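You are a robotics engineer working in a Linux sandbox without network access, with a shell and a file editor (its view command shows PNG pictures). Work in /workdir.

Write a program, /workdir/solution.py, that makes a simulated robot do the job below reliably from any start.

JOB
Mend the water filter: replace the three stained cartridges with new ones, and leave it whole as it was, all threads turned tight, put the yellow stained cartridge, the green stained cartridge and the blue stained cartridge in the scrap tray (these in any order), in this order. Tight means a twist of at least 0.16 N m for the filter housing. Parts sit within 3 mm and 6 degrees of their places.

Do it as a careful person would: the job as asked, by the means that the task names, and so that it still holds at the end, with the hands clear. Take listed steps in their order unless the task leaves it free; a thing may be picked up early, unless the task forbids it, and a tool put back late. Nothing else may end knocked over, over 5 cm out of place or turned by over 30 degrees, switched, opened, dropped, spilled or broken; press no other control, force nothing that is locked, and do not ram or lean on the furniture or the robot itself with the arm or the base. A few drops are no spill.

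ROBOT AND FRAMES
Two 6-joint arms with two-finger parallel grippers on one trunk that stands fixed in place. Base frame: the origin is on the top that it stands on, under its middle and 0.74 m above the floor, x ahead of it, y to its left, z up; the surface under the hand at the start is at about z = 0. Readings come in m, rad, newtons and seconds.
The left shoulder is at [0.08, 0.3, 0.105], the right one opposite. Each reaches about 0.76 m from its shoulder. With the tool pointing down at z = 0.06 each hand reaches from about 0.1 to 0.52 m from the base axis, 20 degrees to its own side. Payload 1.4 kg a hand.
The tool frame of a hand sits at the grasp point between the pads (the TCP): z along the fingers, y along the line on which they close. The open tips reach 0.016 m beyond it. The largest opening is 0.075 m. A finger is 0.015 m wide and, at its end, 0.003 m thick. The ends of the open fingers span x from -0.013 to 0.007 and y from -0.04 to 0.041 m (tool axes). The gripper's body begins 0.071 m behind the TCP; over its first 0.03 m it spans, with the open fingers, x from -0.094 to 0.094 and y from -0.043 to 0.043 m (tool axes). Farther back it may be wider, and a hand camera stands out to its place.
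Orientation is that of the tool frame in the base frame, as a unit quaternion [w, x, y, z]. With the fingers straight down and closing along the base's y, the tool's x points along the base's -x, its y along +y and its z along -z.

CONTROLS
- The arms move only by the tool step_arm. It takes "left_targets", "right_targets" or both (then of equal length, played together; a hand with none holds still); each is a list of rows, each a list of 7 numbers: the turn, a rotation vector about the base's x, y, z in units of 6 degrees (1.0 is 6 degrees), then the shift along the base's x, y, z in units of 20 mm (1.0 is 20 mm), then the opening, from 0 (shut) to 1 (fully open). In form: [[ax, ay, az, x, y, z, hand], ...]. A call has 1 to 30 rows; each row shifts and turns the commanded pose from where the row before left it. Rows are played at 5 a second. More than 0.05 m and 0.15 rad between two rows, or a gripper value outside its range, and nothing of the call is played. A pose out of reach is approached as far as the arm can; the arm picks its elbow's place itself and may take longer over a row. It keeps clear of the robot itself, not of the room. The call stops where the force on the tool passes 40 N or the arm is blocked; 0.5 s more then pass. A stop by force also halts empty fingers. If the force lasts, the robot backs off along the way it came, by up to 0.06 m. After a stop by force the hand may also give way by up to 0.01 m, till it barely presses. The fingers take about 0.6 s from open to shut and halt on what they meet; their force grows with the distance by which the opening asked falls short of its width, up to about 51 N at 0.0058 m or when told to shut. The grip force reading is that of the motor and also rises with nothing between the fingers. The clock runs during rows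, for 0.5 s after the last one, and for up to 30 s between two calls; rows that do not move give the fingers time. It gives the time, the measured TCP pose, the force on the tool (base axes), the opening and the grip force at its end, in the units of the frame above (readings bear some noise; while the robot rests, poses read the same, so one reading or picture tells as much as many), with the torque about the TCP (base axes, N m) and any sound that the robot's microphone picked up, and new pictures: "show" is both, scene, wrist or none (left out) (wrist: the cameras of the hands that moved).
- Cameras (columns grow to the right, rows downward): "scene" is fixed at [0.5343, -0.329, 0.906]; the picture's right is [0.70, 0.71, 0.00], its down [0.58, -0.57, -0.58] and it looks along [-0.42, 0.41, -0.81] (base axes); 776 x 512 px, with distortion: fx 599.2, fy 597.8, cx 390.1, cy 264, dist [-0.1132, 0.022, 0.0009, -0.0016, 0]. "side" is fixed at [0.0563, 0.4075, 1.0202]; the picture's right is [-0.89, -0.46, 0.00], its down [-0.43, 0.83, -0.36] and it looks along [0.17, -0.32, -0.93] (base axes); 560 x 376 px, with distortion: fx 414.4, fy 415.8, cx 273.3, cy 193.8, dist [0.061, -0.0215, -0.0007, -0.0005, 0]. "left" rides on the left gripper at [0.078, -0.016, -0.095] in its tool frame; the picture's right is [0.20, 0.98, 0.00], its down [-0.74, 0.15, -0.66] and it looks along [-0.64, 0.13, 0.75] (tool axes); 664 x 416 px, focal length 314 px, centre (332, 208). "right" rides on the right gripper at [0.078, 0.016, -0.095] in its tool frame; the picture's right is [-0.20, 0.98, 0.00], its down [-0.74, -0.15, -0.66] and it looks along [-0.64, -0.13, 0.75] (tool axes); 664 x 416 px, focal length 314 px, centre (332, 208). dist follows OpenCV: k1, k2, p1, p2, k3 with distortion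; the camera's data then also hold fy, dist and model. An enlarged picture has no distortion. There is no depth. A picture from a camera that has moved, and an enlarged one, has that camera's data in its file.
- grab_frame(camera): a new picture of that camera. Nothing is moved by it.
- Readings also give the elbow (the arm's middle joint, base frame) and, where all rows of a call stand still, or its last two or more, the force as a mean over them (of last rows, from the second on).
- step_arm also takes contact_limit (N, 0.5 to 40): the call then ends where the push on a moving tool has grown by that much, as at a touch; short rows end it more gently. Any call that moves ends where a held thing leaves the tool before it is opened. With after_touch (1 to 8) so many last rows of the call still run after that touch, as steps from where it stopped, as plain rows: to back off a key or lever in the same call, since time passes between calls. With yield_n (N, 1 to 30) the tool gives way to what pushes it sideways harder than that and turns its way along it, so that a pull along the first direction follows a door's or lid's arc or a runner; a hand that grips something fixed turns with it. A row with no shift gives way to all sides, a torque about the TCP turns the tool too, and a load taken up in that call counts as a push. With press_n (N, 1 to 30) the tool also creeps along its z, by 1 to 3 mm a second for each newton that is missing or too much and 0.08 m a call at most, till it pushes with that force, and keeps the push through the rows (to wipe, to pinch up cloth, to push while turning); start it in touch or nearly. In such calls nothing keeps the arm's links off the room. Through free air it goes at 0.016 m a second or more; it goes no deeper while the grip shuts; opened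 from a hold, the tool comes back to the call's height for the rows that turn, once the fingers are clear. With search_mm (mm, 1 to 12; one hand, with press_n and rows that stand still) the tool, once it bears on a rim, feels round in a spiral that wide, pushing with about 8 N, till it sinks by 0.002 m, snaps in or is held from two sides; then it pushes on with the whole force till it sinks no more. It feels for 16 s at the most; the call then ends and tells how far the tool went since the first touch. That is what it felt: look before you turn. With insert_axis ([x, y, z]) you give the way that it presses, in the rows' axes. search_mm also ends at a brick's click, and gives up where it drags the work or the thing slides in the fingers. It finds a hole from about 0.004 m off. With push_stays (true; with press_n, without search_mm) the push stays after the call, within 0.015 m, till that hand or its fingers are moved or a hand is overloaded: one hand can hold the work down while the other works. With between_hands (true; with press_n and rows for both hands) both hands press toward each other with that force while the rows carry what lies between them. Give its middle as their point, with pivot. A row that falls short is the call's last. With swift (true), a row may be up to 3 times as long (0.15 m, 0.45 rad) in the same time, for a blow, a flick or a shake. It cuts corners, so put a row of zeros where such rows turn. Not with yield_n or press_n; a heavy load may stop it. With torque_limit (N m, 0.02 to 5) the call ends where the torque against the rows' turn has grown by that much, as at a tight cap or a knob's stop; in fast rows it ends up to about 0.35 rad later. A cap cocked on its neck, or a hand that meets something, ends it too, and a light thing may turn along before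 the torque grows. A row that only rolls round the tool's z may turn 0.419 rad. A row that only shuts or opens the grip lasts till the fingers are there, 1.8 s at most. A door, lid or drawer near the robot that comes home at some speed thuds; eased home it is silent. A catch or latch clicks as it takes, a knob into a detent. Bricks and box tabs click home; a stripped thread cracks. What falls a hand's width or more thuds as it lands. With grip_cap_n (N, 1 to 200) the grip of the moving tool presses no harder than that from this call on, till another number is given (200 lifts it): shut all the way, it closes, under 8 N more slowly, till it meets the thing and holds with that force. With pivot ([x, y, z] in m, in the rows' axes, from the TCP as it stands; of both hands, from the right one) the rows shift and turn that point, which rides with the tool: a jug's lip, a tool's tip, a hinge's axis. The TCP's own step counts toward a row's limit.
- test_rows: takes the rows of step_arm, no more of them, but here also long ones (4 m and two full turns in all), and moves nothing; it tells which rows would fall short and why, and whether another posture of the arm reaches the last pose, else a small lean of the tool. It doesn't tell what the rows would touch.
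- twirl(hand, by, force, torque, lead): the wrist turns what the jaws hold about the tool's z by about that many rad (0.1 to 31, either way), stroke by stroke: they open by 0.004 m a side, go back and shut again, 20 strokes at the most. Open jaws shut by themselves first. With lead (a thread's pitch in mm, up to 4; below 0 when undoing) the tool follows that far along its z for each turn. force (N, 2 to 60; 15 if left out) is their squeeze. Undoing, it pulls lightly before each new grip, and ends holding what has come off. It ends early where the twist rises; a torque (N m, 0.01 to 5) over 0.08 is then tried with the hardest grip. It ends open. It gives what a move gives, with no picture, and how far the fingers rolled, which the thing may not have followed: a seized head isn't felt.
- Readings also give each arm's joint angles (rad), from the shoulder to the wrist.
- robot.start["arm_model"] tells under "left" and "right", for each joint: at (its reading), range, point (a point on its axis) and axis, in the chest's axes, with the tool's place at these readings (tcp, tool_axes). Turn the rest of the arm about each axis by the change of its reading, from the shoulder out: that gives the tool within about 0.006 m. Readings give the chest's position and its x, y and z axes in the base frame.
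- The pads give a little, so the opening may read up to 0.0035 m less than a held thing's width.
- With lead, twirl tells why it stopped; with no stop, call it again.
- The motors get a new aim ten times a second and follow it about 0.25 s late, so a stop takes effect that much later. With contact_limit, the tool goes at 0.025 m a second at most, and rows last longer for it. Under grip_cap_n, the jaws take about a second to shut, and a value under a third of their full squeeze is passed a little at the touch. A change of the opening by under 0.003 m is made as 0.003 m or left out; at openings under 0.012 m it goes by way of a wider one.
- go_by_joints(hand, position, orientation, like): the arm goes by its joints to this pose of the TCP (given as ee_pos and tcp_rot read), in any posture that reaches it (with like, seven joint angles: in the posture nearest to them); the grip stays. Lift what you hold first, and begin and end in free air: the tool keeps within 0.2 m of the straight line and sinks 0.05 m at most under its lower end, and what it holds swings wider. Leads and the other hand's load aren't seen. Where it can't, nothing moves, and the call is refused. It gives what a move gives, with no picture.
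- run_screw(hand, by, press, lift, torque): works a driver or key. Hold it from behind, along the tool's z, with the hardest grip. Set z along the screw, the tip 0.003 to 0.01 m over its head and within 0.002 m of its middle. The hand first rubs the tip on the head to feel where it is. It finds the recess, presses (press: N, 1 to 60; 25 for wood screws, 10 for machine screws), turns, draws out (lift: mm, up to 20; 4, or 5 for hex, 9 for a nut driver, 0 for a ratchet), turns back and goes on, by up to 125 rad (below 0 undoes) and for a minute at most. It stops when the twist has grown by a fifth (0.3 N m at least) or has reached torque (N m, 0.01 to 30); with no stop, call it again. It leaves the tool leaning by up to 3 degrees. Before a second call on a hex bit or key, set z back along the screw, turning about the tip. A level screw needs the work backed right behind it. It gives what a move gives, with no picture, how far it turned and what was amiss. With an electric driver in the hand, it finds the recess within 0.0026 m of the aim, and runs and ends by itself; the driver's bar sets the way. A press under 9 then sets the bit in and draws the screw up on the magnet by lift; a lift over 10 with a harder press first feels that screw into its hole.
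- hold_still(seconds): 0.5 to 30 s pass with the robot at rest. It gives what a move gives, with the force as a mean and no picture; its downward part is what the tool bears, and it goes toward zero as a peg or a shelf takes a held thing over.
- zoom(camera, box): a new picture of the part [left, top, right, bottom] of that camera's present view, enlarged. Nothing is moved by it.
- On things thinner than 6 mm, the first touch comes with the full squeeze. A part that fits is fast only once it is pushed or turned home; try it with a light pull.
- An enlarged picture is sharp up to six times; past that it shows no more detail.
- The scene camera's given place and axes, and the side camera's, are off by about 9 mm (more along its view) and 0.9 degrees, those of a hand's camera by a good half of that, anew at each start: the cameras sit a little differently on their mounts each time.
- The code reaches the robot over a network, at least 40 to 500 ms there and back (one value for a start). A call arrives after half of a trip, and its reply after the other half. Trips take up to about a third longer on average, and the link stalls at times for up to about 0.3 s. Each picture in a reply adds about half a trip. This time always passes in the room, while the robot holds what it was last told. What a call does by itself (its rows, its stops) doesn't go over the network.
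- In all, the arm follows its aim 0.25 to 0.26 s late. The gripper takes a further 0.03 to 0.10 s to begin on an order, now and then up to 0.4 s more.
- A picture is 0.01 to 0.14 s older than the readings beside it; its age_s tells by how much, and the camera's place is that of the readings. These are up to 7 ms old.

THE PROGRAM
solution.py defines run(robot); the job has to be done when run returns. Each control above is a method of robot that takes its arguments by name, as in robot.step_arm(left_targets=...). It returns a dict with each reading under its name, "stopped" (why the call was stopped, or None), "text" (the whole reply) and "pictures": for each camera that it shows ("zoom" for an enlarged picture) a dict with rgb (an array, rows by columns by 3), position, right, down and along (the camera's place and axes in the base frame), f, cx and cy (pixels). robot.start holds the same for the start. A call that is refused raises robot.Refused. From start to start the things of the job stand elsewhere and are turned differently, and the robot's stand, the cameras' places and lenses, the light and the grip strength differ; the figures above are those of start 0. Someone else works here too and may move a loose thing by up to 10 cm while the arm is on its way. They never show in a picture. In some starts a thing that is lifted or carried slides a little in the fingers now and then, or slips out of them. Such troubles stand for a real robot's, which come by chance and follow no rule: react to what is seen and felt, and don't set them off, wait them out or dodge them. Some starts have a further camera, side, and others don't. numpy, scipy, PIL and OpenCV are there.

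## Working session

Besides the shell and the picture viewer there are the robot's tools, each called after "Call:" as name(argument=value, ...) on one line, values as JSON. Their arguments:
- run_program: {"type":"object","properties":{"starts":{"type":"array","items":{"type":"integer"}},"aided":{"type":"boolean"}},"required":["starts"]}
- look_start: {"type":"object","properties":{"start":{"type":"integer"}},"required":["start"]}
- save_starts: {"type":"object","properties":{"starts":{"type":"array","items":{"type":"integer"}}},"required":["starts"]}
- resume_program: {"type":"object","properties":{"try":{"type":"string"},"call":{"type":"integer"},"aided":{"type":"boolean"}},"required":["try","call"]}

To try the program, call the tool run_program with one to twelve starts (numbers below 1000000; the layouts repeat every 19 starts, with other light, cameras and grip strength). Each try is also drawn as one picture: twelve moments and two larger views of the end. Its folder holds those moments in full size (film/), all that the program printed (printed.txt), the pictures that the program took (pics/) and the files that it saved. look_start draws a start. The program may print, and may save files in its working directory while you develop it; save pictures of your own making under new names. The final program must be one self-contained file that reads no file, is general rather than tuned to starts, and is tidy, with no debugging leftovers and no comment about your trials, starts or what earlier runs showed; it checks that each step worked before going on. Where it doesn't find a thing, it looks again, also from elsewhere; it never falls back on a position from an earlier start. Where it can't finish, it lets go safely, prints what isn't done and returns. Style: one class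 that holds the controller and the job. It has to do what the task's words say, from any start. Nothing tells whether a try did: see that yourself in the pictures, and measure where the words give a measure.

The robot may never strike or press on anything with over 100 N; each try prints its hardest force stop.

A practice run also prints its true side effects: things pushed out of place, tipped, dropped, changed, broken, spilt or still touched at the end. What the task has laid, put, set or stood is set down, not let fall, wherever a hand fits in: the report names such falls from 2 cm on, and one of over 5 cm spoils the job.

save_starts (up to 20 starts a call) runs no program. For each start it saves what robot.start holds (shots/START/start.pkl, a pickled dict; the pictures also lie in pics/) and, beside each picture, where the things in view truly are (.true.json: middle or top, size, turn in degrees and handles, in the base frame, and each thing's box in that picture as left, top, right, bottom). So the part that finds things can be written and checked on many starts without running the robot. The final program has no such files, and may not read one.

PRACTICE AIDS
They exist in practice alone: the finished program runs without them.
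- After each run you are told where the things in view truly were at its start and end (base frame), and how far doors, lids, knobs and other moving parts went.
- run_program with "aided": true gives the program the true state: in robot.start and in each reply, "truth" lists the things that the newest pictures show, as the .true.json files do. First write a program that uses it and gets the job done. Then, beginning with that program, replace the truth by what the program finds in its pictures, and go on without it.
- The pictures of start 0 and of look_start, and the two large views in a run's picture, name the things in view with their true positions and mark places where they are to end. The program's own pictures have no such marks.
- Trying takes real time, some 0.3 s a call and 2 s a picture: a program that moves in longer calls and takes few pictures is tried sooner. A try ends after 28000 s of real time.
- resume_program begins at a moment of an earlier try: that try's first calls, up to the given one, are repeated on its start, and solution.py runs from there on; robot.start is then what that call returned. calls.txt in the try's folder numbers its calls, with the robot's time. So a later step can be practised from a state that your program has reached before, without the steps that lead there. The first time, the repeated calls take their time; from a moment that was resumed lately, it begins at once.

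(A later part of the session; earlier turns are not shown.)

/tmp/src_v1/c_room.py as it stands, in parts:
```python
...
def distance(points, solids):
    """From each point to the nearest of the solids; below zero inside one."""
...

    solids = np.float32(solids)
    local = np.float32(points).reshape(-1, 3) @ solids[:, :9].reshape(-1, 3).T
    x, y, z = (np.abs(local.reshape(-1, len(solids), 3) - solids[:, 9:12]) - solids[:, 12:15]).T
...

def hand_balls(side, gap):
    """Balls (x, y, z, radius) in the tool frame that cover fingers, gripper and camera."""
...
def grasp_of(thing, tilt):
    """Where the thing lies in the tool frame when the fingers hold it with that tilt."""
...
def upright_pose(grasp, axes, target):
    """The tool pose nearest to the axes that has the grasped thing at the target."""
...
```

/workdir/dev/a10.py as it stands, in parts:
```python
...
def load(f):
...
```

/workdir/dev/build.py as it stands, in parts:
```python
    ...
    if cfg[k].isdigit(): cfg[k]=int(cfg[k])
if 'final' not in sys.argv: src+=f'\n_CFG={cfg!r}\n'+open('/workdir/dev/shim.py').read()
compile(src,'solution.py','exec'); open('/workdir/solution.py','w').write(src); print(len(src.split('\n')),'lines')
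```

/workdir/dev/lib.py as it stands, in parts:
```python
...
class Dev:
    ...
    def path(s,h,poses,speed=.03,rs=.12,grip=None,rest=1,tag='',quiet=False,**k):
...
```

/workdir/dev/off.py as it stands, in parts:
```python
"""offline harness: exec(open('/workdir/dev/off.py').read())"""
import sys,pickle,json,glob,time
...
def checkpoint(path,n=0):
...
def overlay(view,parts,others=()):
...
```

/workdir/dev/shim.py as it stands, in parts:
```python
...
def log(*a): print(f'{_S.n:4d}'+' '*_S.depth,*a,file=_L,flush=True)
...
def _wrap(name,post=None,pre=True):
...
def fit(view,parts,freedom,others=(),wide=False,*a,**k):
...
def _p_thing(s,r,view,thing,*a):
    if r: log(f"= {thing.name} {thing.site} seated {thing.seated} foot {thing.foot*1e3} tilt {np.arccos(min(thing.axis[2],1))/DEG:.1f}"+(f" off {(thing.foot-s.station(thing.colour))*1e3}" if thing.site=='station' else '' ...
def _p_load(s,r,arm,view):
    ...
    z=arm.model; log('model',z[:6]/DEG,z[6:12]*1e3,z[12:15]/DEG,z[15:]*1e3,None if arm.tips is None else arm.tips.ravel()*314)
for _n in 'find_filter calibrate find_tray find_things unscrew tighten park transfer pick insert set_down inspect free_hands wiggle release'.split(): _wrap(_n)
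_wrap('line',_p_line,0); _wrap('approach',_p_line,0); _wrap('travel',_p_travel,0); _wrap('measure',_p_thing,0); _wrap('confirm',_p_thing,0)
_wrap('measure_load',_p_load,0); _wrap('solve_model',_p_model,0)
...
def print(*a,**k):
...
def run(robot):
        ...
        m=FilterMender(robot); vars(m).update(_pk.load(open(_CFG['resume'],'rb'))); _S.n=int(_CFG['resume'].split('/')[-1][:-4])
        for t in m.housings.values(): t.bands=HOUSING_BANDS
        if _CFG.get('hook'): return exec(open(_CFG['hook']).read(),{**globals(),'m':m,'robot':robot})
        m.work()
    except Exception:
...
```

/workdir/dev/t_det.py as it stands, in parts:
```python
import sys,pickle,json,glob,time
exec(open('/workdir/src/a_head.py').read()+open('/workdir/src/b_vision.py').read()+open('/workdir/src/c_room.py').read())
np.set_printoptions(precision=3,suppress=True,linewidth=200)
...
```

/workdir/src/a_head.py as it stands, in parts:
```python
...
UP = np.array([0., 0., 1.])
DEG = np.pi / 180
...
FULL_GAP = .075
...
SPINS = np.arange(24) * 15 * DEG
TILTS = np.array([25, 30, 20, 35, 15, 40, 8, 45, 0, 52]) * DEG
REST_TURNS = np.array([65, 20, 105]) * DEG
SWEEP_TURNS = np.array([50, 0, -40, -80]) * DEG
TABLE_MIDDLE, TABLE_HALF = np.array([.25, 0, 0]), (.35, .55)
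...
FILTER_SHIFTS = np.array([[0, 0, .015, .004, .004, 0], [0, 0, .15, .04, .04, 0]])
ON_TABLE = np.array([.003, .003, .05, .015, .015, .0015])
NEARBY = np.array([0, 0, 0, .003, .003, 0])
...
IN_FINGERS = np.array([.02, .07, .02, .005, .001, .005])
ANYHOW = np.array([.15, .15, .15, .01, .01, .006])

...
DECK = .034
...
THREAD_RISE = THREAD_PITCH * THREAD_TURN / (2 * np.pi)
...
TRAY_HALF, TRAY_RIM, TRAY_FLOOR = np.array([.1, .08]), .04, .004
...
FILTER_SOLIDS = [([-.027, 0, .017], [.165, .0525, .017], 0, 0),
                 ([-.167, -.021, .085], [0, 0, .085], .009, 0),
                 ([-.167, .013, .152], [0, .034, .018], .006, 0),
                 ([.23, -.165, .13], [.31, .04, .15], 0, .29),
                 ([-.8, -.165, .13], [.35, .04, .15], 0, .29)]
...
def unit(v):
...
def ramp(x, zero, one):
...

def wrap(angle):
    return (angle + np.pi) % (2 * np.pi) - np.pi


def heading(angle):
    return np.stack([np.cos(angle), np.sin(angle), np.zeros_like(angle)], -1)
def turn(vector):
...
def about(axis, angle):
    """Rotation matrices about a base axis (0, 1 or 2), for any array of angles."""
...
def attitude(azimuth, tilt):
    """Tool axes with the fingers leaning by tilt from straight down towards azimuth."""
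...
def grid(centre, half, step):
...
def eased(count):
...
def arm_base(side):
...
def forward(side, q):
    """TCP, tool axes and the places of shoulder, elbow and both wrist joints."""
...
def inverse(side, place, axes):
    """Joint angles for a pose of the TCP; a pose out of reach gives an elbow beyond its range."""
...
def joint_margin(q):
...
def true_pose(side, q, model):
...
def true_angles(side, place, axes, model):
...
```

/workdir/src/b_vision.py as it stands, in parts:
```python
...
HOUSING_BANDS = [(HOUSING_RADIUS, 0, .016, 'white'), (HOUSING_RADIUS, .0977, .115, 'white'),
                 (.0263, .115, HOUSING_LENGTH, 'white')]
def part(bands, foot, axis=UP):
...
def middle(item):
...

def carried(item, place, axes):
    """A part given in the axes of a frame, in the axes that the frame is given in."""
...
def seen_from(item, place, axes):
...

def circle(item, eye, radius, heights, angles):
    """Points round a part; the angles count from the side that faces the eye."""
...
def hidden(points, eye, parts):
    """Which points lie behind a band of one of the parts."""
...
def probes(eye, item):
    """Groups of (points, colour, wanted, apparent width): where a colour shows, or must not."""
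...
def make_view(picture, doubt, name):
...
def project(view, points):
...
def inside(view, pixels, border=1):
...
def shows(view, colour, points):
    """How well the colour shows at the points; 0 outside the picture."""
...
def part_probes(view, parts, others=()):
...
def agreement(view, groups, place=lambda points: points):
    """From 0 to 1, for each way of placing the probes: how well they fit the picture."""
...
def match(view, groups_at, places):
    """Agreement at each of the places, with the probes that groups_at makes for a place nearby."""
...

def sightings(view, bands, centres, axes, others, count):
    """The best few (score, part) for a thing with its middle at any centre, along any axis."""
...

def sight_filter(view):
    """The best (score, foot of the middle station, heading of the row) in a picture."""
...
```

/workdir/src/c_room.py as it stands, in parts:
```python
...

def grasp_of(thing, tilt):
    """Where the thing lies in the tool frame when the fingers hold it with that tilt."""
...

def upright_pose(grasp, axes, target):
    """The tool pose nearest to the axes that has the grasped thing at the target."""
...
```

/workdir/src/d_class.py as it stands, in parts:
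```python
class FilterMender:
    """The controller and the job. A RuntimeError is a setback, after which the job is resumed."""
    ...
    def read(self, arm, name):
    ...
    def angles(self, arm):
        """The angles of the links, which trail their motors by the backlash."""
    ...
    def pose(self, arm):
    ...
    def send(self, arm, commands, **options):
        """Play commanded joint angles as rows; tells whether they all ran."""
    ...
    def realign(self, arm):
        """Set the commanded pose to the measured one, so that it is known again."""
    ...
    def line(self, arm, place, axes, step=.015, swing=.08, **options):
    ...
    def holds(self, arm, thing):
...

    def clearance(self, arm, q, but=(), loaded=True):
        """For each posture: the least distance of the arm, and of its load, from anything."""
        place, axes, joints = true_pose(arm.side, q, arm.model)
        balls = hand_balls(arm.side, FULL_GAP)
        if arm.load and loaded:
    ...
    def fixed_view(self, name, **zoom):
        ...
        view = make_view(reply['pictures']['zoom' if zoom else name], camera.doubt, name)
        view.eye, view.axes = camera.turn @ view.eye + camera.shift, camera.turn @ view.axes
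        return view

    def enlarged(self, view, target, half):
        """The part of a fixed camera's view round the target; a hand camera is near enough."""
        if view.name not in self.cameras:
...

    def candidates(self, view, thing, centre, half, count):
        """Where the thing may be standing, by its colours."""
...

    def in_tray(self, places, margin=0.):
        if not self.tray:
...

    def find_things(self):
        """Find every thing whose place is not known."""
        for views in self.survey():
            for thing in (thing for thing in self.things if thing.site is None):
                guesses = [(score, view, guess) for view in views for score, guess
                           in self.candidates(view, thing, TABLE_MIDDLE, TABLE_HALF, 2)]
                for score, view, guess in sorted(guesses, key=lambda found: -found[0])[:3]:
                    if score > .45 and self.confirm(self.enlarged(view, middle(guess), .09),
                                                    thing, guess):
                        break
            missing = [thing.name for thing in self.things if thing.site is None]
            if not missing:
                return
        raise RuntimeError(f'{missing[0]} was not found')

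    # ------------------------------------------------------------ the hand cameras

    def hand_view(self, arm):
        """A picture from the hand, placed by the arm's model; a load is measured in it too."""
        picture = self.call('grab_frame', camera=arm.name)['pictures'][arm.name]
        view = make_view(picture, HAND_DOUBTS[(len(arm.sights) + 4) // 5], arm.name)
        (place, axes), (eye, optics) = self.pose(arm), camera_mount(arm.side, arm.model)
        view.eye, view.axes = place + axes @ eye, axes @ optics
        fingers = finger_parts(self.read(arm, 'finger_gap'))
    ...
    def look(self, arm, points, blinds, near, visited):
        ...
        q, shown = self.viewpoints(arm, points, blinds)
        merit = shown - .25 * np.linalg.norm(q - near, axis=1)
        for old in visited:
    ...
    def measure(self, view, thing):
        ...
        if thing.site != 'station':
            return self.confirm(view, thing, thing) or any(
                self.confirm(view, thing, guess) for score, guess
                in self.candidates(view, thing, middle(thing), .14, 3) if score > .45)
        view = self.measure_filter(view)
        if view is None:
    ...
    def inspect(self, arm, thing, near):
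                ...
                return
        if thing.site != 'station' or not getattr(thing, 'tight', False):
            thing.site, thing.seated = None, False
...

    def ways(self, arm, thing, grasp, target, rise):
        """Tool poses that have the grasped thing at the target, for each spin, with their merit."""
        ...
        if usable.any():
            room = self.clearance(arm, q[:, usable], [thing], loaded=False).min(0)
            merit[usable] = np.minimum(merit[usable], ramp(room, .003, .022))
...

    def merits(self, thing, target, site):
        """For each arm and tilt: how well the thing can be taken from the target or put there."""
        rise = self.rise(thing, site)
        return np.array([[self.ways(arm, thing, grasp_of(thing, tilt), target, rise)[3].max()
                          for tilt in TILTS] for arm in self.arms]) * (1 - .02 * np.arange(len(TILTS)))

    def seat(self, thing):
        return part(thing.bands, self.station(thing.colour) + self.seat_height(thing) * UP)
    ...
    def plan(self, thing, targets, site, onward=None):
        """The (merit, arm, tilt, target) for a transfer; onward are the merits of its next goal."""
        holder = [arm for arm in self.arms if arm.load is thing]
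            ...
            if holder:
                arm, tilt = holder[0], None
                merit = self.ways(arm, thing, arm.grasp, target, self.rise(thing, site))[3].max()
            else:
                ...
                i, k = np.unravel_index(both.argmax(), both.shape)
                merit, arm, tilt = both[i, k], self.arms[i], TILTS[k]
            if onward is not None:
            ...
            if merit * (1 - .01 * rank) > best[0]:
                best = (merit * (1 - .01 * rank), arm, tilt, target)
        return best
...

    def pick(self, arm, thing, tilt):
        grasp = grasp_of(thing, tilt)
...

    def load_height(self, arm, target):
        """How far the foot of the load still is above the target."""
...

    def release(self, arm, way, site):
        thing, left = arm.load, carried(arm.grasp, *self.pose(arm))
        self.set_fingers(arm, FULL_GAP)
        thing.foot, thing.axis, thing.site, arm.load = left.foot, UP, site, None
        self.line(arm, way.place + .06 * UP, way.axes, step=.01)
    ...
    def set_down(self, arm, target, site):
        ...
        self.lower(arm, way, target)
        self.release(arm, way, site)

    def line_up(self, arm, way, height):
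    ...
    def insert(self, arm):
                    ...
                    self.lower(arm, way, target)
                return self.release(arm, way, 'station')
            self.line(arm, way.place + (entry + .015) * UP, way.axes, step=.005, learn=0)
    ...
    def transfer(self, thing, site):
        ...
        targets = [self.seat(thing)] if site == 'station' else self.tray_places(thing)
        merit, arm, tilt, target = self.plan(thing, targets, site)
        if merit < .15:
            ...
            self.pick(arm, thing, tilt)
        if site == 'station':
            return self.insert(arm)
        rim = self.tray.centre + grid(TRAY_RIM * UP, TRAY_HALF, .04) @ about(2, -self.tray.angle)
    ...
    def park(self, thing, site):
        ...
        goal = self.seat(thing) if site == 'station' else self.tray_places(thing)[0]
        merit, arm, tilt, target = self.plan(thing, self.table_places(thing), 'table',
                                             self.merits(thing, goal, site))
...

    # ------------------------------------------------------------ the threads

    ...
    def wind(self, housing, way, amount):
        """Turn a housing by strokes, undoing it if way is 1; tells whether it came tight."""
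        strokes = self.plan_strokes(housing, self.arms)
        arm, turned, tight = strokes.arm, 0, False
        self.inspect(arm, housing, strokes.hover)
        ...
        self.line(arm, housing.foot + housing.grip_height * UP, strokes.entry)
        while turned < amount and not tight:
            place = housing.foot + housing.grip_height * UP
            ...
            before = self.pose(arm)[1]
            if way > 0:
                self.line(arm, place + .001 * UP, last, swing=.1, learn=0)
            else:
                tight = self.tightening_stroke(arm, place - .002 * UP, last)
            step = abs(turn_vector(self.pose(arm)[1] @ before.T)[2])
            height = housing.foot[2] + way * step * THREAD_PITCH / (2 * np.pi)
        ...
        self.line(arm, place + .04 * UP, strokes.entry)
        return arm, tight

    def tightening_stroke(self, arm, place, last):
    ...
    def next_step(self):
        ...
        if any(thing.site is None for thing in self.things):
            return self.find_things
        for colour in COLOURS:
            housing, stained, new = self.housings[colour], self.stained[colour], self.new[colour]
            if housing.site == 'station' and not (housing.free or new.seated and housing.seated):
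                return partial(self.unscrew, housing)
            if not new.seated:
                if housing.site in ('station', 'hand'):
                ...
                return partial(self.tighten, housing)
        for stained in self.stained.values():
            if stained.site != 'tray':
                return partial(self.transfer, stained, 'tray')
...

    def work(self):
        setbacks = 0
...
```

```bash
cd /workdir/dev; cat > ed.py <<'E'
"""edit helper: from ed import *  (misses are reported, not fatal)"""
class F:
    def __init__(s,p): s.p='/workdir/'+p; s.s=open(s.p).read()
    def ok(s,a):
        if s.s.count(a)!=1: print('MISS',s.p,s.s.count(a),repr(a[:90]))
        return s.s.count(a)==1
    def rep(s,a,b):
        if s.ok(a): s.s=s.s.replace(a,b)
        return s
    def between(s,a,b,new):
        if s.ok(a): i=s.s.index(a); j=s.s.index(b,i); s.s=s.s[:i]+new+s.s[j:]
        return s
    def save(s): open(s.p,'w').write(s.s)
E
cp -r ../src /workdir/dev/src_022; cat > e1.py <<'E'
from ed import *
F('src/a_head.py').rep("""REST_TURNS =""","""FALLEN_TILTS = np.array([55, 48, 62, 40, 70, 25, 90, -55, -48, -62, -40, -70, -90]) * DEG
REST_TURNS =""").rep("ON_TABLE = np.array([.003, .003, .05, .015, .015, .0015])","ON_TABLE = np.array([.003, .003, .001, .015, .015, .0015])").rep(
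"ANYHOW = np.array([.15, .15, .15, .01, .01, .006])","ANYHOW = np.array([.12, .12, .12, .012, .012, .005])").rep('''def wrap(angle):
    return (angle + np.pi) % (2 * np.pi) - np.pi


''','').save()
F('src/b_vision.py').rep('''def carried(item''','''def centred(bands, centre, axis):
    return part(bands, centre - axis * bands[-1][2] / 2, axis)


def upright(item):
    return item.axis[2] > .99


def carried(item''').between("def sightings(","def sight_filter(",'''def sightings(view, bands, centres, axis, others):
    """The best few (score, part) for a thing along the axis with its middle at any centre."""
    ends = [centres + sign * (bands[-1][2] / 2 - .006) * axis for sign in (-1, 1)]
    centres = centres[np.maximum(*(shows(view, bands[0][3], end) for end in ends)) > .3]
    scores = match(view, lambda at: part_probes(view, [centred(bands, at, axis)], others), centres)
    found = []
    while len(found) < 3 and scores.max(initial=0) > .45:
        best = centres[scores.argmax()]
        found.append((scores.max(), centred(bands, best, axis)))
        scores[np.linalg.norm(centres - best, axis=1) < .04] = 0
    return found


''').save()
F('src/c_room.py').between("def grasp_of(","def upright_pose(",'''def grasp_of(thing, tilt, height=None, short=0.):
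    """Where the thing lies in the tool frame when the fingers hold it with that tilt.

    They hold it at that height above its foot, with the TCP that far short of its axis.
    """
    axis = UP @ attitude(0., tilt)
    across = unit(UP - axis[2] * axis)
    return part(thing.bands, short * across - (height or thing.grip_height) * axis, axis)


def grasps(thing):
    """The ways to hold a thing, the best first. One that has fallen may be held by its foot too."""
    if not thing.fallen:
        return [grasp_of(thing, tilt) for tilt in TILTS]
    return ([grasp_of(thing, tilt, short=.006) for tilt in FALLEN_TILTS]
            + [grasp_of(thing, tilt, thing.length - thing.grip_height, .006)
               for tilt in np.array([90, -90, 115, -115]) * DEG])


def make_thing(name, colour, bands, grip_depth):
    return Record(name=name, colour=colour, bands=bands, foot=None, axis=UP, site=None,
                  seated=False, fallen=False, tight=False, radius=bands[0][0],
                  length=bands[-1][2], grip_height=bands[-1][2] - grip_depth)


''').save()
f=F('src/d_class.py')
f.rep("def clearance(self, arm, q, but=(), loaded=True):","def clearance(self, arm, q, but=(), loaded=True, gap=FULL_GAP):").rep("balls = hand_balls(arm.side, FULL_GAP)","balls = hand_balls(arm.side, gap)")
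f.between("    def candidates(","    def in_tray(",'''    def candidates(self, view, thing, centre, half):
        """The best few (score, part) for where the thing may stand or lie, by its colours."""
        others, solids, seat = self.blinds(thing), self.solids(thing), self.seat(thing)
        spots = grid(centre * [1, 1, 0], half, .005)
        spots[:, 2] = self.floor(spots)
        axes, found = [UP], []
        if thing.foot is not None:
            axes += [*heading(SPINS if thing.bands is HOUSING_BANDS else SPINS[:12])]
            found.append((float(agreement(view, part_probes(view, [seat], others))), seat))
        for height, group in ((thing.length / 2, axes[:1]), (thing.radius, axes[1:])):
            centres = spots + height * UP
            centres = centres[distance(centres, solids) > thing.radius - .008]
            for axis in group:
                found += sightings(view, thing.bands, centres, axis, others)
        best = []
        for score, item in sorted(found, key=lambda pair: -pair[0]):
            if score > .45 and not any(np.linalg.norm(middle(item) - middle(other)) < .03
                                       and upright(item) == upright(other) for _, other in best):
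                best.append((score, item))
        return best[:4]

    def examine(self, view, thing, guess):
        """How well, from 0 to 1, the thing's outline fits near the guess, and the part that fits."""
        score, share = (.45, .28) if self.in_tray(middle(guess)) else (.62, .45)
        guesses, freedom = [guess], ON_TABLE
        if not upright(guess) or guess.foot[2] > DECK / 2:
            freedom = ANYHOW
        if not upright(guess) and thing.bands is HOUSING_BANDS:
            guesses.append(centred(thing.bands, middle(guess), -guess.axis))
        for wide in (False, True):
            fits = [fit(view, [item], freedom, self.blinds(thing), wide) for item in guesses]
            seen = max(fits, key=lambda seen: seen.score * seen.share)
            if seen.score > score and seen.share > share and seen.edges > 25:
                return seen.score * seen.share, seen.parts[0]
        return 0, None

    def settle(self, thing, findings):
        """Take the best of the findings to be the thing; tells whether there was any."""
        quality, item = max(findings, key=lambda found: found[0], default=(0, None))
        if quality:
            thing.foot, thing.axis, thing.seated = item.foot, item.axis, False
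            thing.site = 'tray' if self.in_tray(middle(item)) else 'table'
            thing.fallen = not upright(item) or item.foot[2] > DECK / 2
            if item.axis[2] > .95 and np.linalg.norm(item.foot - self.seat(thing).foot) < .025:
                thing.site, thing.fallen = 'station', False
        return quality > 0

    def floor(self, places):
        """The height of the surface at the places: table, tray or the filter's deck."""
        centre, half, _, _ = FILTER_SOLIDS[0]
        local = (places - self.centre) @ about(2, self.row) - centre
        return DECK * (np.abs(local) < half)[..., :2].all(-1) + TRAY_FLOOR * self.in_tray(places)

''')
f.between("    def find_things(","    # ------------------------------------------------------------ the hand cameras",'''    def find_things(self):
        """Find every thing whose place is not known; one that was lost gets a close look too."""
        missing = [thing for thing in self.things if thing.site is None]
        lost = [thing for thing in missing if thing.foot is not None]
        for views in self.survey():
            for thing in missing:
                guesses = sorted(((score, view, guess) for view in views for score, guess
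                                  in self.candidates(view, thing, TABLE_MIDDLE, TABLE_HALF)),
                                 key=lambda found: -found[0])
                self.settle(thing, [self.examine(self.enlarged(view, middle(item), .09), thing, item)
                                    for score, view, item in guesses[:5]
                                    if score > .75 * guesses[0][0]])
            missing = [thing for thing in missing if thing.site is None]
            if not missing:
                break
        else:
            raise RuntimeError(f'{missing[0].name} was not found')
        for thing in lost:
            arm = min(self.arms, key=lambda arm: bool(arm.load)
                      + abs(np.linalg.norm(middle(thing) - arm_base(arm.side)) - .35))
            self.inspect(arm, thing, None)

''')
f.rep("merit = shown - .25 * np.linalg.norm(q - near, axis=1)","merit = shown - (0 if near is None else .25 * np.linalg.norm(q - near, axis=1))")
f.between("            return self.confirm(view, thing, thing) or any(","        view = self.measure_filter(view)","""            findings = [self.examine(view, thing, thing)]
            if findings[0][0] < .5:
                findings += [self.examine(view, thing, guess) for _, guess
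                             in self.candidates(view, thing, middle(thing), .14)]
            return self.settle(thing, findings) and (thing.site != 'station'
                                                     or self.measure(view, thing))
""")
f.rep("if thing.site != 'station' or not getattr(thing, 'tight', False):","if not thing.tight:")
f.rep('target, rise):','target, rise, gap=FULL_GAP):').rep("[thing], loaded=False).min(0)","[thing], False, gap).min(0)")
f.between("    def merits(","    def seat(self",'''    def merits(self, thing, target, site):
        """For each arm and grasp: how well the thing can be taken from the target or put there."""
        rise = self.rise(thing, site)
        return np.array([[self.ways(arm, thing, grasp, target, rise)[3].max() * (1 - .02 * rank)
                          for rank, grasp in enumerate(grasps(thing))] for arm in self.arms])

''')
f.rep('(merit, arm, tilt, target) for','(merit, arm, grasp, target) for').rep("""                arm, tilt = holder[0], None
                merit = self.ways(arm, thing, arm.grasp,""","""                arm, grasp = holder[0], holder[0].grasp
                merit = self.ways(arm, thing, grasp,""").rep(
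"merit, arm, tilt = both[i, k], self.arms[i], TILTS[k]","merit, arm, grasp = both[i, k], self.arms[i], grasps(thing)[k]").rep(
"rank), arm, tilt, target)","rank), arm, grasp, target)")
f.between("    def pick(","    def load_height(",'''    def pick(self, arm, thing, grasp):
        if arm.load is thing:
            return
        self.inspect(arm, thing, self.best_way(arm, thing, grasp, thing, thing.site).hover)
        way = self.best_way(arm, thing, grasp, thing, thing.site)
        self.travel(arm, true_angles(arm.side, way.place + .055 * UP, way.axes, arm.model))
        self.approach(arm, way.place + self.check(arm, thing), way.axes, .002)
        self.grip(arm, thing)
        grasp = seen_from(thing, *self.pose(arm))
        grasp.foot[1] -= (grasp.foot - (grasp.foot @ grasp.axis) * grasp.axis)[1]
        if thing.site == 'station' and thing.bands is HOUSING_BANDS:
            before = self.pose(arm)[0]
            self.line(arm, before + .011 * UP, way.axes, step=.005, learn=0)
            thing.free = self.pose(arm)[0][2] > before[2] + .003
            if not thing.free:
                raise RuntimeError(f'{thing.name} is still on its thread')
        arm.load, arm.grasp, thing.site, thing.seated = thing, grasp, 'hand', False
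        self.line(arm, way.above, way.axes, step=.01, learn=.3)
        if not self.holds(arm, thing):
            raise RuntimeError(f'{thing.name} slipped out of the fingers')

''')
f.rep("def release(self, arm, way, site):","def release(self, arm, way, target, site):").rep(
"= left.foot, UP, site, None","= left.foot, target.axis, site, None").rep(
"        self.release(arm, way, site)\n","        self.release(arm, way, target, site)\n").rep("return self.release(arm, way, 'station')","return self.release(arm, way, target, 'station')")
f.between("        merit, arm, tilt, target = self.plan(thing, targets, site)","        if site == 'station':\n            return self.insert","""        merit, arm, grasp, target = self.plan(thing, targets, site)
        if merit < .15:
            return self.park(thing, site)
        self.pick(arm, thing, grasp)
""")
f.between("        merit, arm, tilt, target = self.plan(thing, self.table_places","    # ------------------------------------------------------------ the threads",'''        merit, arm, grasp, target = self.plan(thing, self.table_places(thing), 'table',
                                              self.merits(thing, goal, site))
        if not merit:
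            raise RuntimeError(f'no way was found to move {thing.name}')
        self.pick(arm, thing, grasp)
        self.set_down(arm, target, 'table')

    def stand_up(self, thing):
        """Stand a fallen thing on the table; first, if need be, drag it clear or lay it anew."""
        places = self.table_places(thing)[::2]
        merit, arm, grasp, target = self.plan(thing, places, 'table')
        if merit < .15:
            onward = np.max([self.merits(thing, place, 'table') for place in places[:60:6]], 0)
            centres = np.array([place.foot for place in places]) + thing.radius * UP
            roomy = centres[distance(centres, self.solids(thing)) > .08]
            targets = [centred(thing.bands, centre, axis) for centre in roomy[::2]
                       for axis in heading(SPINS[::2])]
            merit, arm, grasp, target = self.plan(thing, targets, 'table', onward)
        if merit < .15 and thing.site != 'hand':
            return self.drag(thing)
        if not merit:
            raise RuntimeError(f'no way was found to move {thing.name}')
        self.pick(arm, thing, grasp)
        self.set_down(arm, target, 'table')

    def drag_way(self, thing, arms):
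        """The arm and the pose that bring both fingertips just above the thing's back."""
        best = Record(merit=0)
        for arm, tilt in product(arms, np.array([90, -90, 70, -70]) * DEG):
            grasp = grasp_of(thing, tilt, thing.length / 2, thing.radius + .032)
            place, axes, hover, merit = self.ways(arm, thing, grasp, thing, .04, thing.radius)
            merit *= ramp(-axes[:, 2, 2], .6, 1)
            i = merit.argmax()
            if merit[i] > best.merit:
                best = Record(merit=merit[i], arm=arm, place=place[i], axes=axes[i], hover=hover[i])
        if not best.merit:
            raise RuntimeError(f'no hand can get at {thing.name}')
        return best

    def drag(self, thing):
        """Press the fingertips lightly on a lying thing and slide it to where it has more room."""
        way = self.drag_way(thing, self.arms)
        arm = way.arm
        self.inspect(arm, thing, way.hover)
        way = self.drag_way(thing, [arm])
        shifts = np.arange(7)[:, None, None] * .01 * heading(SPINS)
        core = thing.foot + np.outer(np.linspace(.01, thing.length - .01, 5), thing.axis)
        room = distance(core + shifts[..., None, :], self.solids(thing)).min(-1)
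        q = true_angles(arm.side, way.place + shifts, way.axes, arm.model)
        hand = np.minimum(self.clearance(arm, q, [thing], gap=thing.radius), joint_margin(q))
        merit = np.minimum(room, .07) - 9 * np.maximum(room[0] - np.minimum.accumulate(room), 0)
        merit[np.minimum.accumulate(hand) < .002] = -1
        shift = shifts.reshape(-1, 3)[merit.argmax()]
        self.travel(arm, way.hover)
        self.set_fingers(arm, thing.radius)
        self.approach(arm, way.place + .012 * way.axes[:, 2], way.axes, .003)
        place, axes, _ = forward(arm.side, arm.command)
        self.send(arm, [inverse(arm.side, place + t * shift, axes) for t in [0] * 8 + [*eased(20)]],
                  press_n=3)
        self.realign(arm)
        self.line(arm, self.pose(arm)[0] + .05 * UP, way.axes, step=.006)
        thing.foot = thing.foot + shift
        self.set_fingers(arm, FULL_GAP)
        self.inspect(arm, thing, self.angles(arm))

''')
f.rep('tells whether it came tight."""','tells whether the thread ended."""')
f.rep("arm, turned, tight = strokes.arm, 0, False","arm, turned, ended = strokes.arm, 0, False").rep("while turned < amount and not tight:","while turned < amount and not ended:")
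f.between("            if way > 0:\n","            step = abs(","""            if way < 0:
                ended = self.tightening_stroke(arm, place - .002 * UP, last)
            elif housing.foot[2] < DECK + THREAD_RISE / 2:
                self.line(arm, place + .002 * UP, last, swing=.1, learn=0)
            else:
                ended = not self.line(arm, place + .003 * UP, last, swing=.1, learn=0,
                                      torque_limit=.4)
""").rep("        return arm, tight\n","        return arm, ended\n")
f.rep("""            return self.find_things
        for colour""","""            return self.find_things
        held = [arm.load for arm in self.arms if arm.load]
        for thing in held or self.things:
            if thing.fallen and not (thing.site == 'tray' and thing is self.stained[thing.colour]):
                return partial(self.stand_up, thing)
        for colour""").rep("""        for stained in self.stained.values():
            if stained.site != 'tray':""","""        for stained in held or self.stained.values():
            if stained.site != 'tray':""")
f.s=f.s[:f.s.index("    def work(self):")]+'''    def attempt(self, step):
        """Take a step; tells whether it went without a setback."""
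        try:
            step()
            return True
        except RuntimeError as setback:
            print(f'Setback: {setback}.')
            if step != self.free_hands:
                self.attempt(self.free_hands)
            return False

    def not_done(self):
        left = [f'{new.name} is not in the filter' for new in self.new.values() if not new.seated]
        left += [f'{item.name} is not tight' for item in self.housings.values() if not item.tight]
        return left + [f'{stained.name} is not in the scrap tray'
                       for stained in self.stained.values() if stained.site != 'tray']

    def put_aside(self, arm):
        """Set the load down on the table, standing or lying, so that the job can be given up."""
        thing = arm.load
        places = self.table_places(thing)[:60:3]
        places += [centred(thing.bands, place.foot + thing.radius * UP, axis)
                   for place in places[:5] for axis in heading(SPINS[::3])]
        merit, _, _, target = self.plan(thing, places, 'table')
        if not merit:
            raise RuntimeError(f'no place was found for {thing.name}')
        self.set_down(arm, target, 'table')

    def work(self):
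        setbacks = 0
        for _ in range(90):
            step = self.next_step()
            if step is None or setbacks > 20:
                break
            if not self.attempt(step):
                setbacks += 8 if step == self.find_things else 1
        for arm in self.arms:
            if arm.load:
                self.attempt(partial(self.put_aside, arm))
        for arm in self.arms:
            self.attempt(partial(self.rest, arm))
        left = self.not_done()
        print(f"Not done: {'; '.join(left)}." if left else 'The job is done.')


def run(robot):
    mender = FilterMender(robot)
    mender.attempt(mender.begin)
    mender.work()
'''
f.save()
s=F('dev/shim.py')
s.rep("_wrap('confirm',_p_thing,0)","_wrap('settle',lambda s,r,t,f:(log('findings',[(round(q,2),None if i is None else (middle(i)*1e3).round().tolist()) for q,i in f]),_p_thing(s,r,None,t)),0)")
s.rep("free_hands wiggle release'","free_hands wiggle release stand_up drag put_aside'")
s.rep("tilt {np.arccos(min(thing.axis[2],1))/DEG:.1f}\"","tilt {np.arccos(min(thing.axis[2],1))/DEG:.1f} hd {np.arctan2(thing.axis[1],thing.axis[0])/DEG:.0f}\"")
s.rep("        for t in m.housings.values(): t.bands=HOUSING_BANDS\n","        for t in m.housings.values(): t.bands=HOUSING_BANDS\n        for t in m.things: vars(t).setdefault('fallen',False); vars(t).setdefault('tight',False)\n")
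s.save()
F('dev/off.py').rep("    for t in m.housings.values(): t.bands=HOUSING_BANDS\n    return m","    for t in m.housings.values(): t.bands=HOUSING_BANDS\n    for t in m.things: vars(t).setdefault('fallen',False); vars(t).setdefault('tight',False)\n    return m").save()
E
python e1.py; cd ..; python dev/build.py
cat >> dev/off.py <<'E'
def picview(m,path):
    d=json.load(open(path[:-4]+'.json')); d['rgb']=cv2.imread(path)[...,::-1]; name=path.split('_')[-1][:-4]; c=m.cameras[name]
    v=make_view(d,c.doubt,name); v.eye,v.axes=c.turn@v.eye+c.shift,c.turn@v.axes; return v
E
cat > /tmp/a.py <<'E'
exec(open('/workdir/dev/off.py').read())
for r,cp in (('021_start14',178),('022_start15',346),('022_start13',147),('022_start9',126)):
    m=checkpoint(f'/workdir/runs/{r}/cp/{cp}.pkl'); t=[t for t in m.things if t.site is None][0]
    for cam in m.cameras:
        P=sorted(glob.glob(f'/workdir/runs/{r}/pics/*_{cam}.png')); P=[p for p in P if int(p.split('/')[-1].split('_')[0])>cp+15]
        v=picview(m,P[0]); t0=time.time(); c=m.candidates(v,t,TABLE_MIDDLE,TABLE_HALF)
        print(r,t.name,P[0][-14:],f'{time.time()-t0:.1f}s',[(round(s,2),(middle(i)*1e3).round().tolist(),'U' if upright(i) else round(np.arctan2(i.axis[1],i.axis[0])/DEG)) for s,i in c])
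E
python /tmp/a.py
```

```text
1892 lines
021_start14 the housing of the blue station /215_scene.png 10.2s [(np.float64(1.0), [250.0, -70.0, 63.0], -150), (np.float64(1.0), [255.0, 40.0, 63.0], -135), (np.float64(0.94), [305.0, 205.0, 29.0], 135), (np.float64(0.91), [200.0, 40.0, 29.0], 180)]
021_start14 the housing of the blue station s/216_side.png 6.6s [(np.float64(1.0), [300.0, 210.0, 29.0], -45), (np.float64(0.97), [155.0, -95.0, 93.0], 'U'), (np.float64(0.93), [330.0, -25.0, 63.0], -45), (np.float64(0.9), [90.0, -30.0, 29.0], -15)]
022_start15 the housing of the green station /394_scene.png 8.8s [(np.float64(1.0), [280.0, -115.0, 59.0], 'U'), (np.float64(1.0), [280.0, -75.0, 59.0], 'U'), (np.float64(1.0), [290.0, -5.0, 59.0], 'U'), (np.float64(1.0), [345.0, -95.0, 63.0], 0)]
022_start15 the housing of the green station s/395_side.png 10.5s [(np.float64(1.0), [365.0, -115.0, 59.0], 'U'), (np.float64(1.0), [365.0, -90.0, 93.0], 'U'), (np.float64(1.0), [405.0, -115.0, 59.0], 'U'), (np.float64(1.0), [380.0, -95.0, 63.0], 0)]
022_start13 the blue stained cartridge /164_scene.png 2.3s [(np.float64(0.53), [240.0, 540.0, 18.0], 60), (np.float64(0.52), [205.0, 445.0, 18.0], 60), (np.float64(0.52), [220.0, 490.0, 18.0], 60), (np.float64(0.52), [260.0, 45.0, 18.0], 30)]
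022_start13 the blue stained cartridge s/165_side.png 1.0s [(np.float64(0.64), [330.0, -90.0, 82.0], 'U')]
022_start9 the housing of the blue station /145_scene.png 6.2s [(1.0, [398.0, -0.0, 99.0], 'U'), (np.float64(1.0), [295.0, -115.0, 59.0], 'U'), (np.float64(1.0), [325.0, -85.0, 59.0], 'U'), (np.float64(1.0), [345.0, -65.0, 93.0], 'U')]
022_start9 the housing of the blue station s/146_side.png 7.8s [(np.float64(1.0), [435.0, 225.0, 63.0], 0), (np.float64(1.0), [280.0, 290.0, 63.0], 'U'), (np.float64(0.98), [365.0, -25.0, 63.0], 90), (np.float64(0.93), [130.0, 325.0, 29.0], 15)]
```

```bash
cd /workdir; cat > dev/t_lost.py <<'E'
exec(open('/workdir/dev/off.py').read())
ims=[]
for r,cp,first in (('021_start14',178,203),('022_start15',346,385),('022_start13',147,160),('022_start9',126,140)):
    m=checkpoint(f'/workdir/runs/{r}/cp/{cp}.pkl'); t=[t for t in m.things if t.site is None][0]
    for cam in m.cameras:
        P=sorted(glob.glob(f'/workdir/runs/{r}/pics/*_{cam}.png')); P=[p for p in P if int(p.split('/')[-1].split('_')[0])>first]
        v=picview(m,P[0]); t0=time.time(); c=m.candidates(v,t,TABLE_MIDDLE,TABLE_HALF)
        print(r,P[0][-14:],f'{time.time()-t0:.1f}s',*[f"| {s:.2f} {(middle(i)*1e3).round()} {'U' if upright(i) else round(np.arctan2(i.axis[1],i.axis[0])/DEG)}" for s,i in c])
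        im=overlay(v,[i for s,i in c],m.blinds(t)); p=project(v,m.centre*[.8,1,0]).astype(int); x,y=np.clip(p-[190,150],0,np.array(im.shape[1::-1])-[380,300])
        ims.append(cv2.resize(im[y:y+300,x:x+380],None,fx=1.3,fy=1.3))
cv2.imwrite('/tmp/m.png',np.vstack([np.hstack(ims[i:i+4]) for i in (0,4)]))
E
python dev/t_lost.py >/dev/null
```

```text
(no output)
```

View /tmp/m.png

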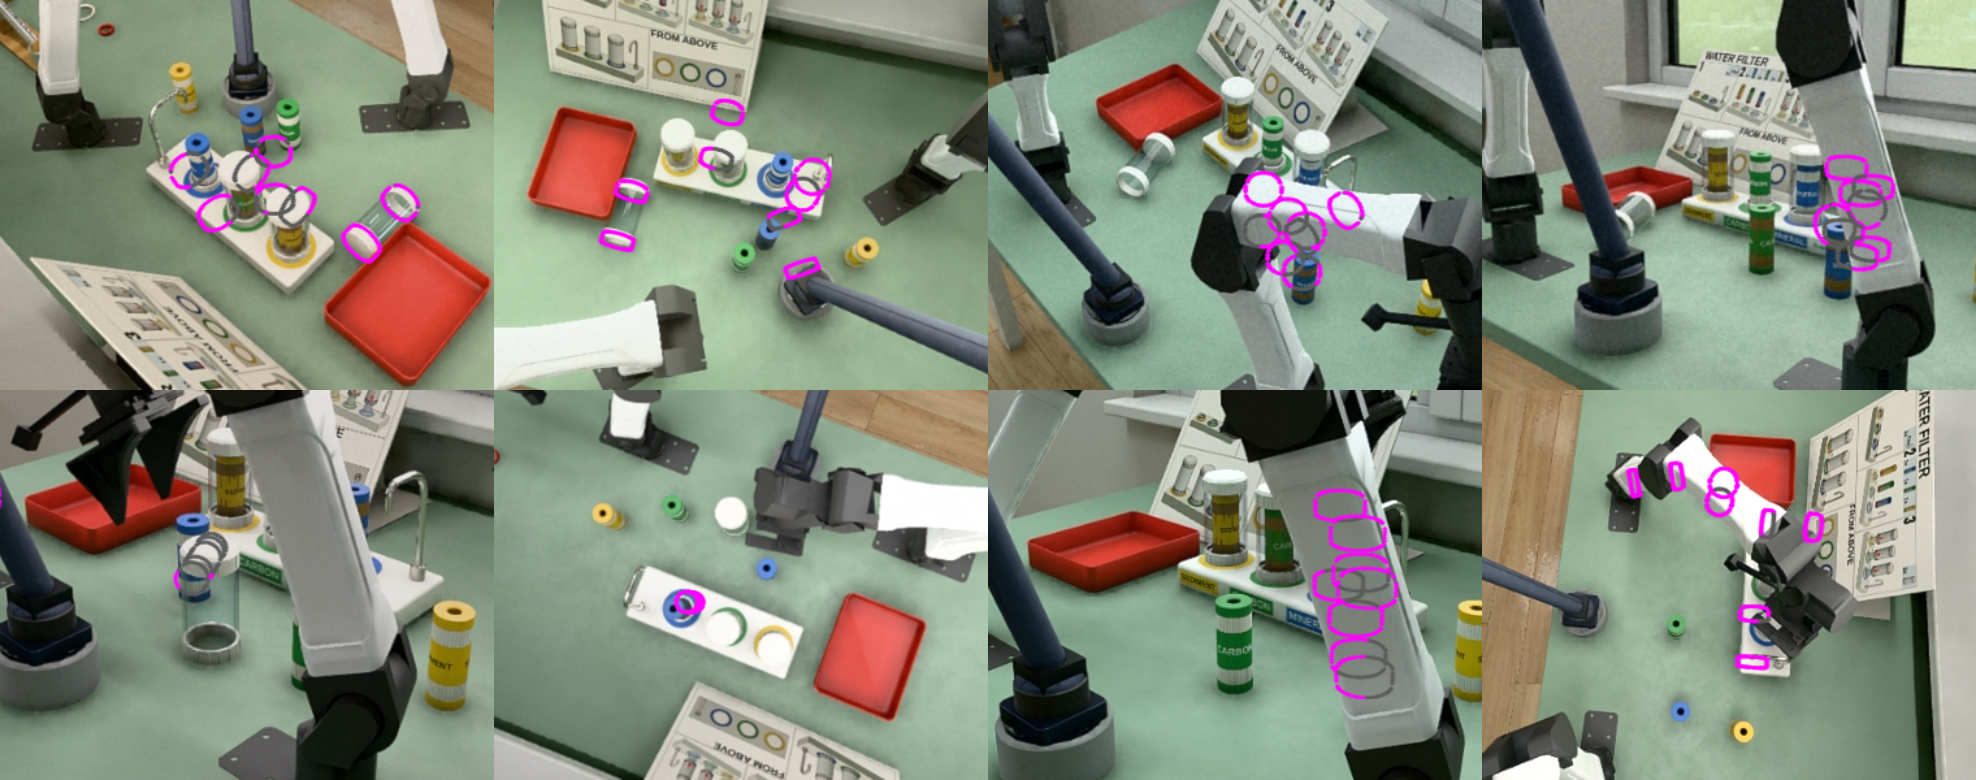

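```bash
cd /workdir/dev; cat > e2.py <<'E'
from ed import *
F('src/b_vision.py').rep('''def circle(item''','''def link_parts(side, q, model):
    """Upper arm, forearm and hand."""
    place, _, joints = true_pose(side, q, model)
    points = [*joints[:3], place]
    return [part([(.04, 0, np.linalg.norm(end - start), 'white')], start, unit(end - start))
            for start, end in zip(points, points[1:])]


def circle(item''').rep('''    found = []
    while len(found) < 3 and scores.max(initial=0) > .45:
        best = centres[scores.argmax()]
        found.append((scores.max(), centred(bands, best, axis)))
        scores[np.linalg.norm(centres - best, axis=1) < .04] = 0
    return found
''','''    found = []
    while len(found) < 8 and scores.max(initial=0) > .45:
        item = centred(bands, centres[scores.argmax()], axis)
        found.append((scores.max() * exposure(view, item, others), item))
        scores[np.linalg.norm(centres - middle(item), axis=1) < .03] = 0
    return found
''').rep('''def sightings(''','''def exposure(view, item, others):
    """A factor below 1 for a part that is partly hidden, since its colours then prove less."""
    points = np.vstack([group[0] for group in probes(view.eye, item)])
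    free = inside(view, project(view, points)) & ~hidden(points, view.eye, [*others, *view.blinds])
    return .4 + .6 * ramp(free.mean(), .2, .9)


def sightings(''').save()
f=F('src/d_class.py')
f.rep('''camera.turn @ view.axes
        return view
''','''camera.turn @ view.axes
        view.blinds = [link for arm in self.arms
                       for link in link_parts(arm.side, self.angles(arm), arm.model)]
        return view
''')
f.between("        others, solids, seat = self.blinds(thing)","        best = []\n",'''        others, solids, seat = self.blinds(thing), self.solids(thing), self.seat(thing)
        spots = grid(centre * [1, 1, 0], half, .005)
        spots[:, 2] = self.floor(spots)
        axes, found = [UP], []
        if thing.foot is not None:
            axes += [*heading(SPINS if thing.bands is HOUSING_BANDS else SPINS[:12])]
            found.append((agreement(view, part_probes(view, [seat], others))
                          * exposure(view, seat, others), seat))
        for (height, group), on_deck in product(((thing.length / 2, axes[:1]),
                                                 (thing.radius, axes[1:])), (False, True)):
            centres = spots[(spots[:, 2] > TRAY_FLOOR) == on_deck] + height * UP
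            centres = centres[distance(centres, solids) > thing.radius - .008]
            found += [(score * (1 - .3 * on_deck), item) for axis in group
                      for score, item in sightings(view, thing.bands, centres, axis, others)]
''')
f.save()
F('src/c_room.py').rep("local = np.float32(points).reshape(-1, 3) @ solids[:, :9].reshape(-1, 3).T","local = np.float32(points).reshape(-1, 3) @ solids[:, :9].reshape(-1, 3).T").save()
E
python e2.py; cd ..; cat > dev/t_lost.py <<'E'
exec(open('/workdir/dev/off.py').read())
for r,cp,first in (('021_start14',178,203),('022_start15',346,385),('022_start13',147,160),('022_start9',126,140)):
    m=checkpoint(f'/workdir/runs/{r}/cp/{cp}.pkl'); t=[t for t in m.things if t.site is None][0]
    for cam in m.cameras:
        P=sorted(glob.glob(f'/workdir/runs/{r}/pics/*_{cam}.png')); P=[p for p in P if int(p.split('/')[-1].split('_')[0])>first]
        for p,out in zip(P,REST_TURNS):
            v=picview(m,p); v.blinds=[l for a in m.arms for l in link_parts(a.side,inverse(a.side,arm_base(a.side)+.23*heading(a.side*out)+.125*UP,attitude(a.side*out,25*DEG)),a.model)]
            t0=time.time(); c=m.candidates(v,t,TABLE_MIDDLE,TABLE_HALF)
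            print(r,p[-13:],f'{time.time()-t0:.1f}s',*[f"| {s:.2f} {(middle(i)*1e3).round()} {'U' if upright(i) else round(np.arctan2(i.axis[1],i.axis[0])/DEG)}" for s,i in c])
E
python dev/t_lost.py; for n in 13 9 15; do ls runs/022_start$n/pics | grep "scene.png" | tr '\n' ' '; echo; done
```

```text
021_start14 215_scene.png 7.6s | 0.94 [305. 205.  29.] 135 | 0.88 [ 585. -495.   29.] -45 | 0.87 [ 590. -100.   29.] -75 | 0.87 [ 575. -525.   29.] -45
021_start14 222_scene.png 11.2s | 0.94 [305. 205.  29.] -45 | 0.89 [ 585. -495.   29.] -45 | 0.87 [ 590. -100.   29.] -75 | 0.87 [ 575. -525.   29.] -45
021_start14 229_scene.png 10.8s | 0.93 [305. 205.  29.] 135 | 0.88 [ 585. -495.   29.] -45 | 0.87 [ 590. -100.   29.] -75 | 0.87 [ 575. -525.   29.] -45
021_start14 /216_side.png 6.2s | 1.00 [300. 210.  29.] -45 | 0.89 [ 80. -50.  29.] 150 | 0.85 [ 495. -250.   29.] 90 | 0.83 [540. -55.  29.] -150
021_start14 /223_side.png 7.4s | 1.00 [305. 205.  29.] -45 | 0.88 [520. 460.  29.] 60 | 0.88 [ 80. -50.  29.] 150 | 0.85 [ 515. -285.   29.] 75
021_start14 /230_side.png 7.7s | 1.00 [305. 205.  29.] 135 | 0.89 [ 80. -50.  29.] 150 | 0.85 [ 495. -250.   29.] 90 | 0.84 [230. 265.  29.] -15
022_start15 394_scene.png 7.1s | 0.99 [220. 235.  29.] 30 | 0.86 [595.  95.  29.] 75 | 0.83 [315. 240.  29.] 150 | 0.80 [195. 215.  29.] 30
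022_start15 401_scene.png 4.0s | 0.99 [220. 235.  29.] 30 | 0.85 [595.  95.  29.] 90 | 0.84 [310. 225.  29.] -30 | 0.83 [195. 215.  29.] 30
022_start15 408_scene.png 4.2s | 0.98 [220. 235.  29.] 30 | 0.86 [595.  95.  29.] 90 | 0.79 [310. 240.  29.] 150 | 0.78 [105. 205.  29.] 0
022_start15 /395_side.png 5.0s | 0.98 [350. 350.  63.] U | 0.93 [ 485. -200.   59.] U | 0.92 [394.  93.  99.] U | 0.89 [315. 345.  63.] U
022_start15 /402_side.png 4.9s | 0.95 [350. 350.  63.] U | 0.91 [394.  93.  99.] U | 0.89 [315. 345.  63.] U | 0.87 [ 515. -200.   59.] U
022_start15 /409_side.png 4.9s | 0.97 [350. 350.  63.] U | 0.92 [394.  93.  99.] U | 0.88 [305. 345.  63.] U | 0.87 [ 520. -180.   59.] U
022_start13 164_scene.png 1.1s | 0.53 [200. 445.  18.] 60 | 0.50 [185. 405.  18.] 60 | 0.50 [175. 370.  18.] 60 | 0.47 [145. 285.  18.] 60
022_start13 180_scene.png 1.1s | 0.62 [200. 440.  18.] 60 | 0.52 [230. 470.  18.] 75 | 0.49 [175. 370.  18.] 60 | 0.47 [150. 310.  18.] 60
022_start13 186_scene.png 1.1s | 0.60 [200. 450.  18.] 75 | 0.50 [180. 380.  18.] 60 | 0.49 [220. 490.  18.] 60 | 0.49 [190. 420.  18.] 75
022_start13 /165_side.png 0.5s | 0.56 [ 349. -107.   82.] U
022_start13 /181_side.png 0.6s | 0.56 [ 349. -107.   82.] U
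022_start13 /187_side.png 0.5s | 0.55 [ 349. -107.   82.] U
022_start9 145_scene.png 2.9s | 0.77 [405. 295.  63.] U | 0.72 [445. 255.  29.] 0 | 0.70 [470. 495.  29.] 150 | 0.67 [470. 380.  29.] 15
022_start9 159_scene.png 3.2s | 0.77 [405. 295.  63.] U | 0.72 [445. 255.  29.] 0 | 0.71 [320.  60.  29.] 60 | 0.71 [270.  15.  29.] 15
022_start9 166_scene.png 2.8s | 0.76 [405. 295.  63.] U | 0.72 [275.  20.  29.] 15 | 0.72 [445. 255.  29.] 0 | 0.69 [470. 495.  29.] 150
022_start9 /146_side.png 3.7s | 1.00 [280. 290.  63.] U | 0.88 [425. 255.  29.] 165 | 0.86 [130. 325.  29.] 15 | 0.82 [275. 345.  33.] -45
022_start9 /160_side.png 4.2s | 0.81 [ 105. -220.   59.] U | 0.81 [ 75. 190.  59.] U | 0.79 [ 165. -190.   59.] U | 0.78 [ 250. -255.   59.] U
022_start9 /167_side.png 3.9s | 0.83 [  95. -210.   59.] U | 0.78 [ 75. 190.  59.] U | 0.78 [ 160. -170.   59.] U | 0.77 [ 265. -235.   59.] U
000_scene.png 009_scene.png 052_scene.png 054_scene.png 141_scene.png 164_scene.png 180_scene.png 186_scene.png 191_scene.png 297_scene.png 343_scene.png 363_scene.png 370_scene.png 383_scene.png 396_scene.png 403_scene.png 416_scene.png 429_scene.png 436_scene.png 449_scene.png 462_scene.png 469_scene.png 482_scene.png 
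000_scene.png 009_scene.png 057_scene.png 059_scene.png 145_scene.png 159_scene.png 166_scene.png 173_scene.png 201_scene.png 208_scene.png 215_scene.png 
000_scene.png 009_scene.png 050_scene.png 052_scene.png 139_scene.png 159_scene.png 320_scene.png 338_scene.png 394_scene.png 401_scene.png 408_scene.png 435_scene.png 442_scene.png 449_scene.png 
```

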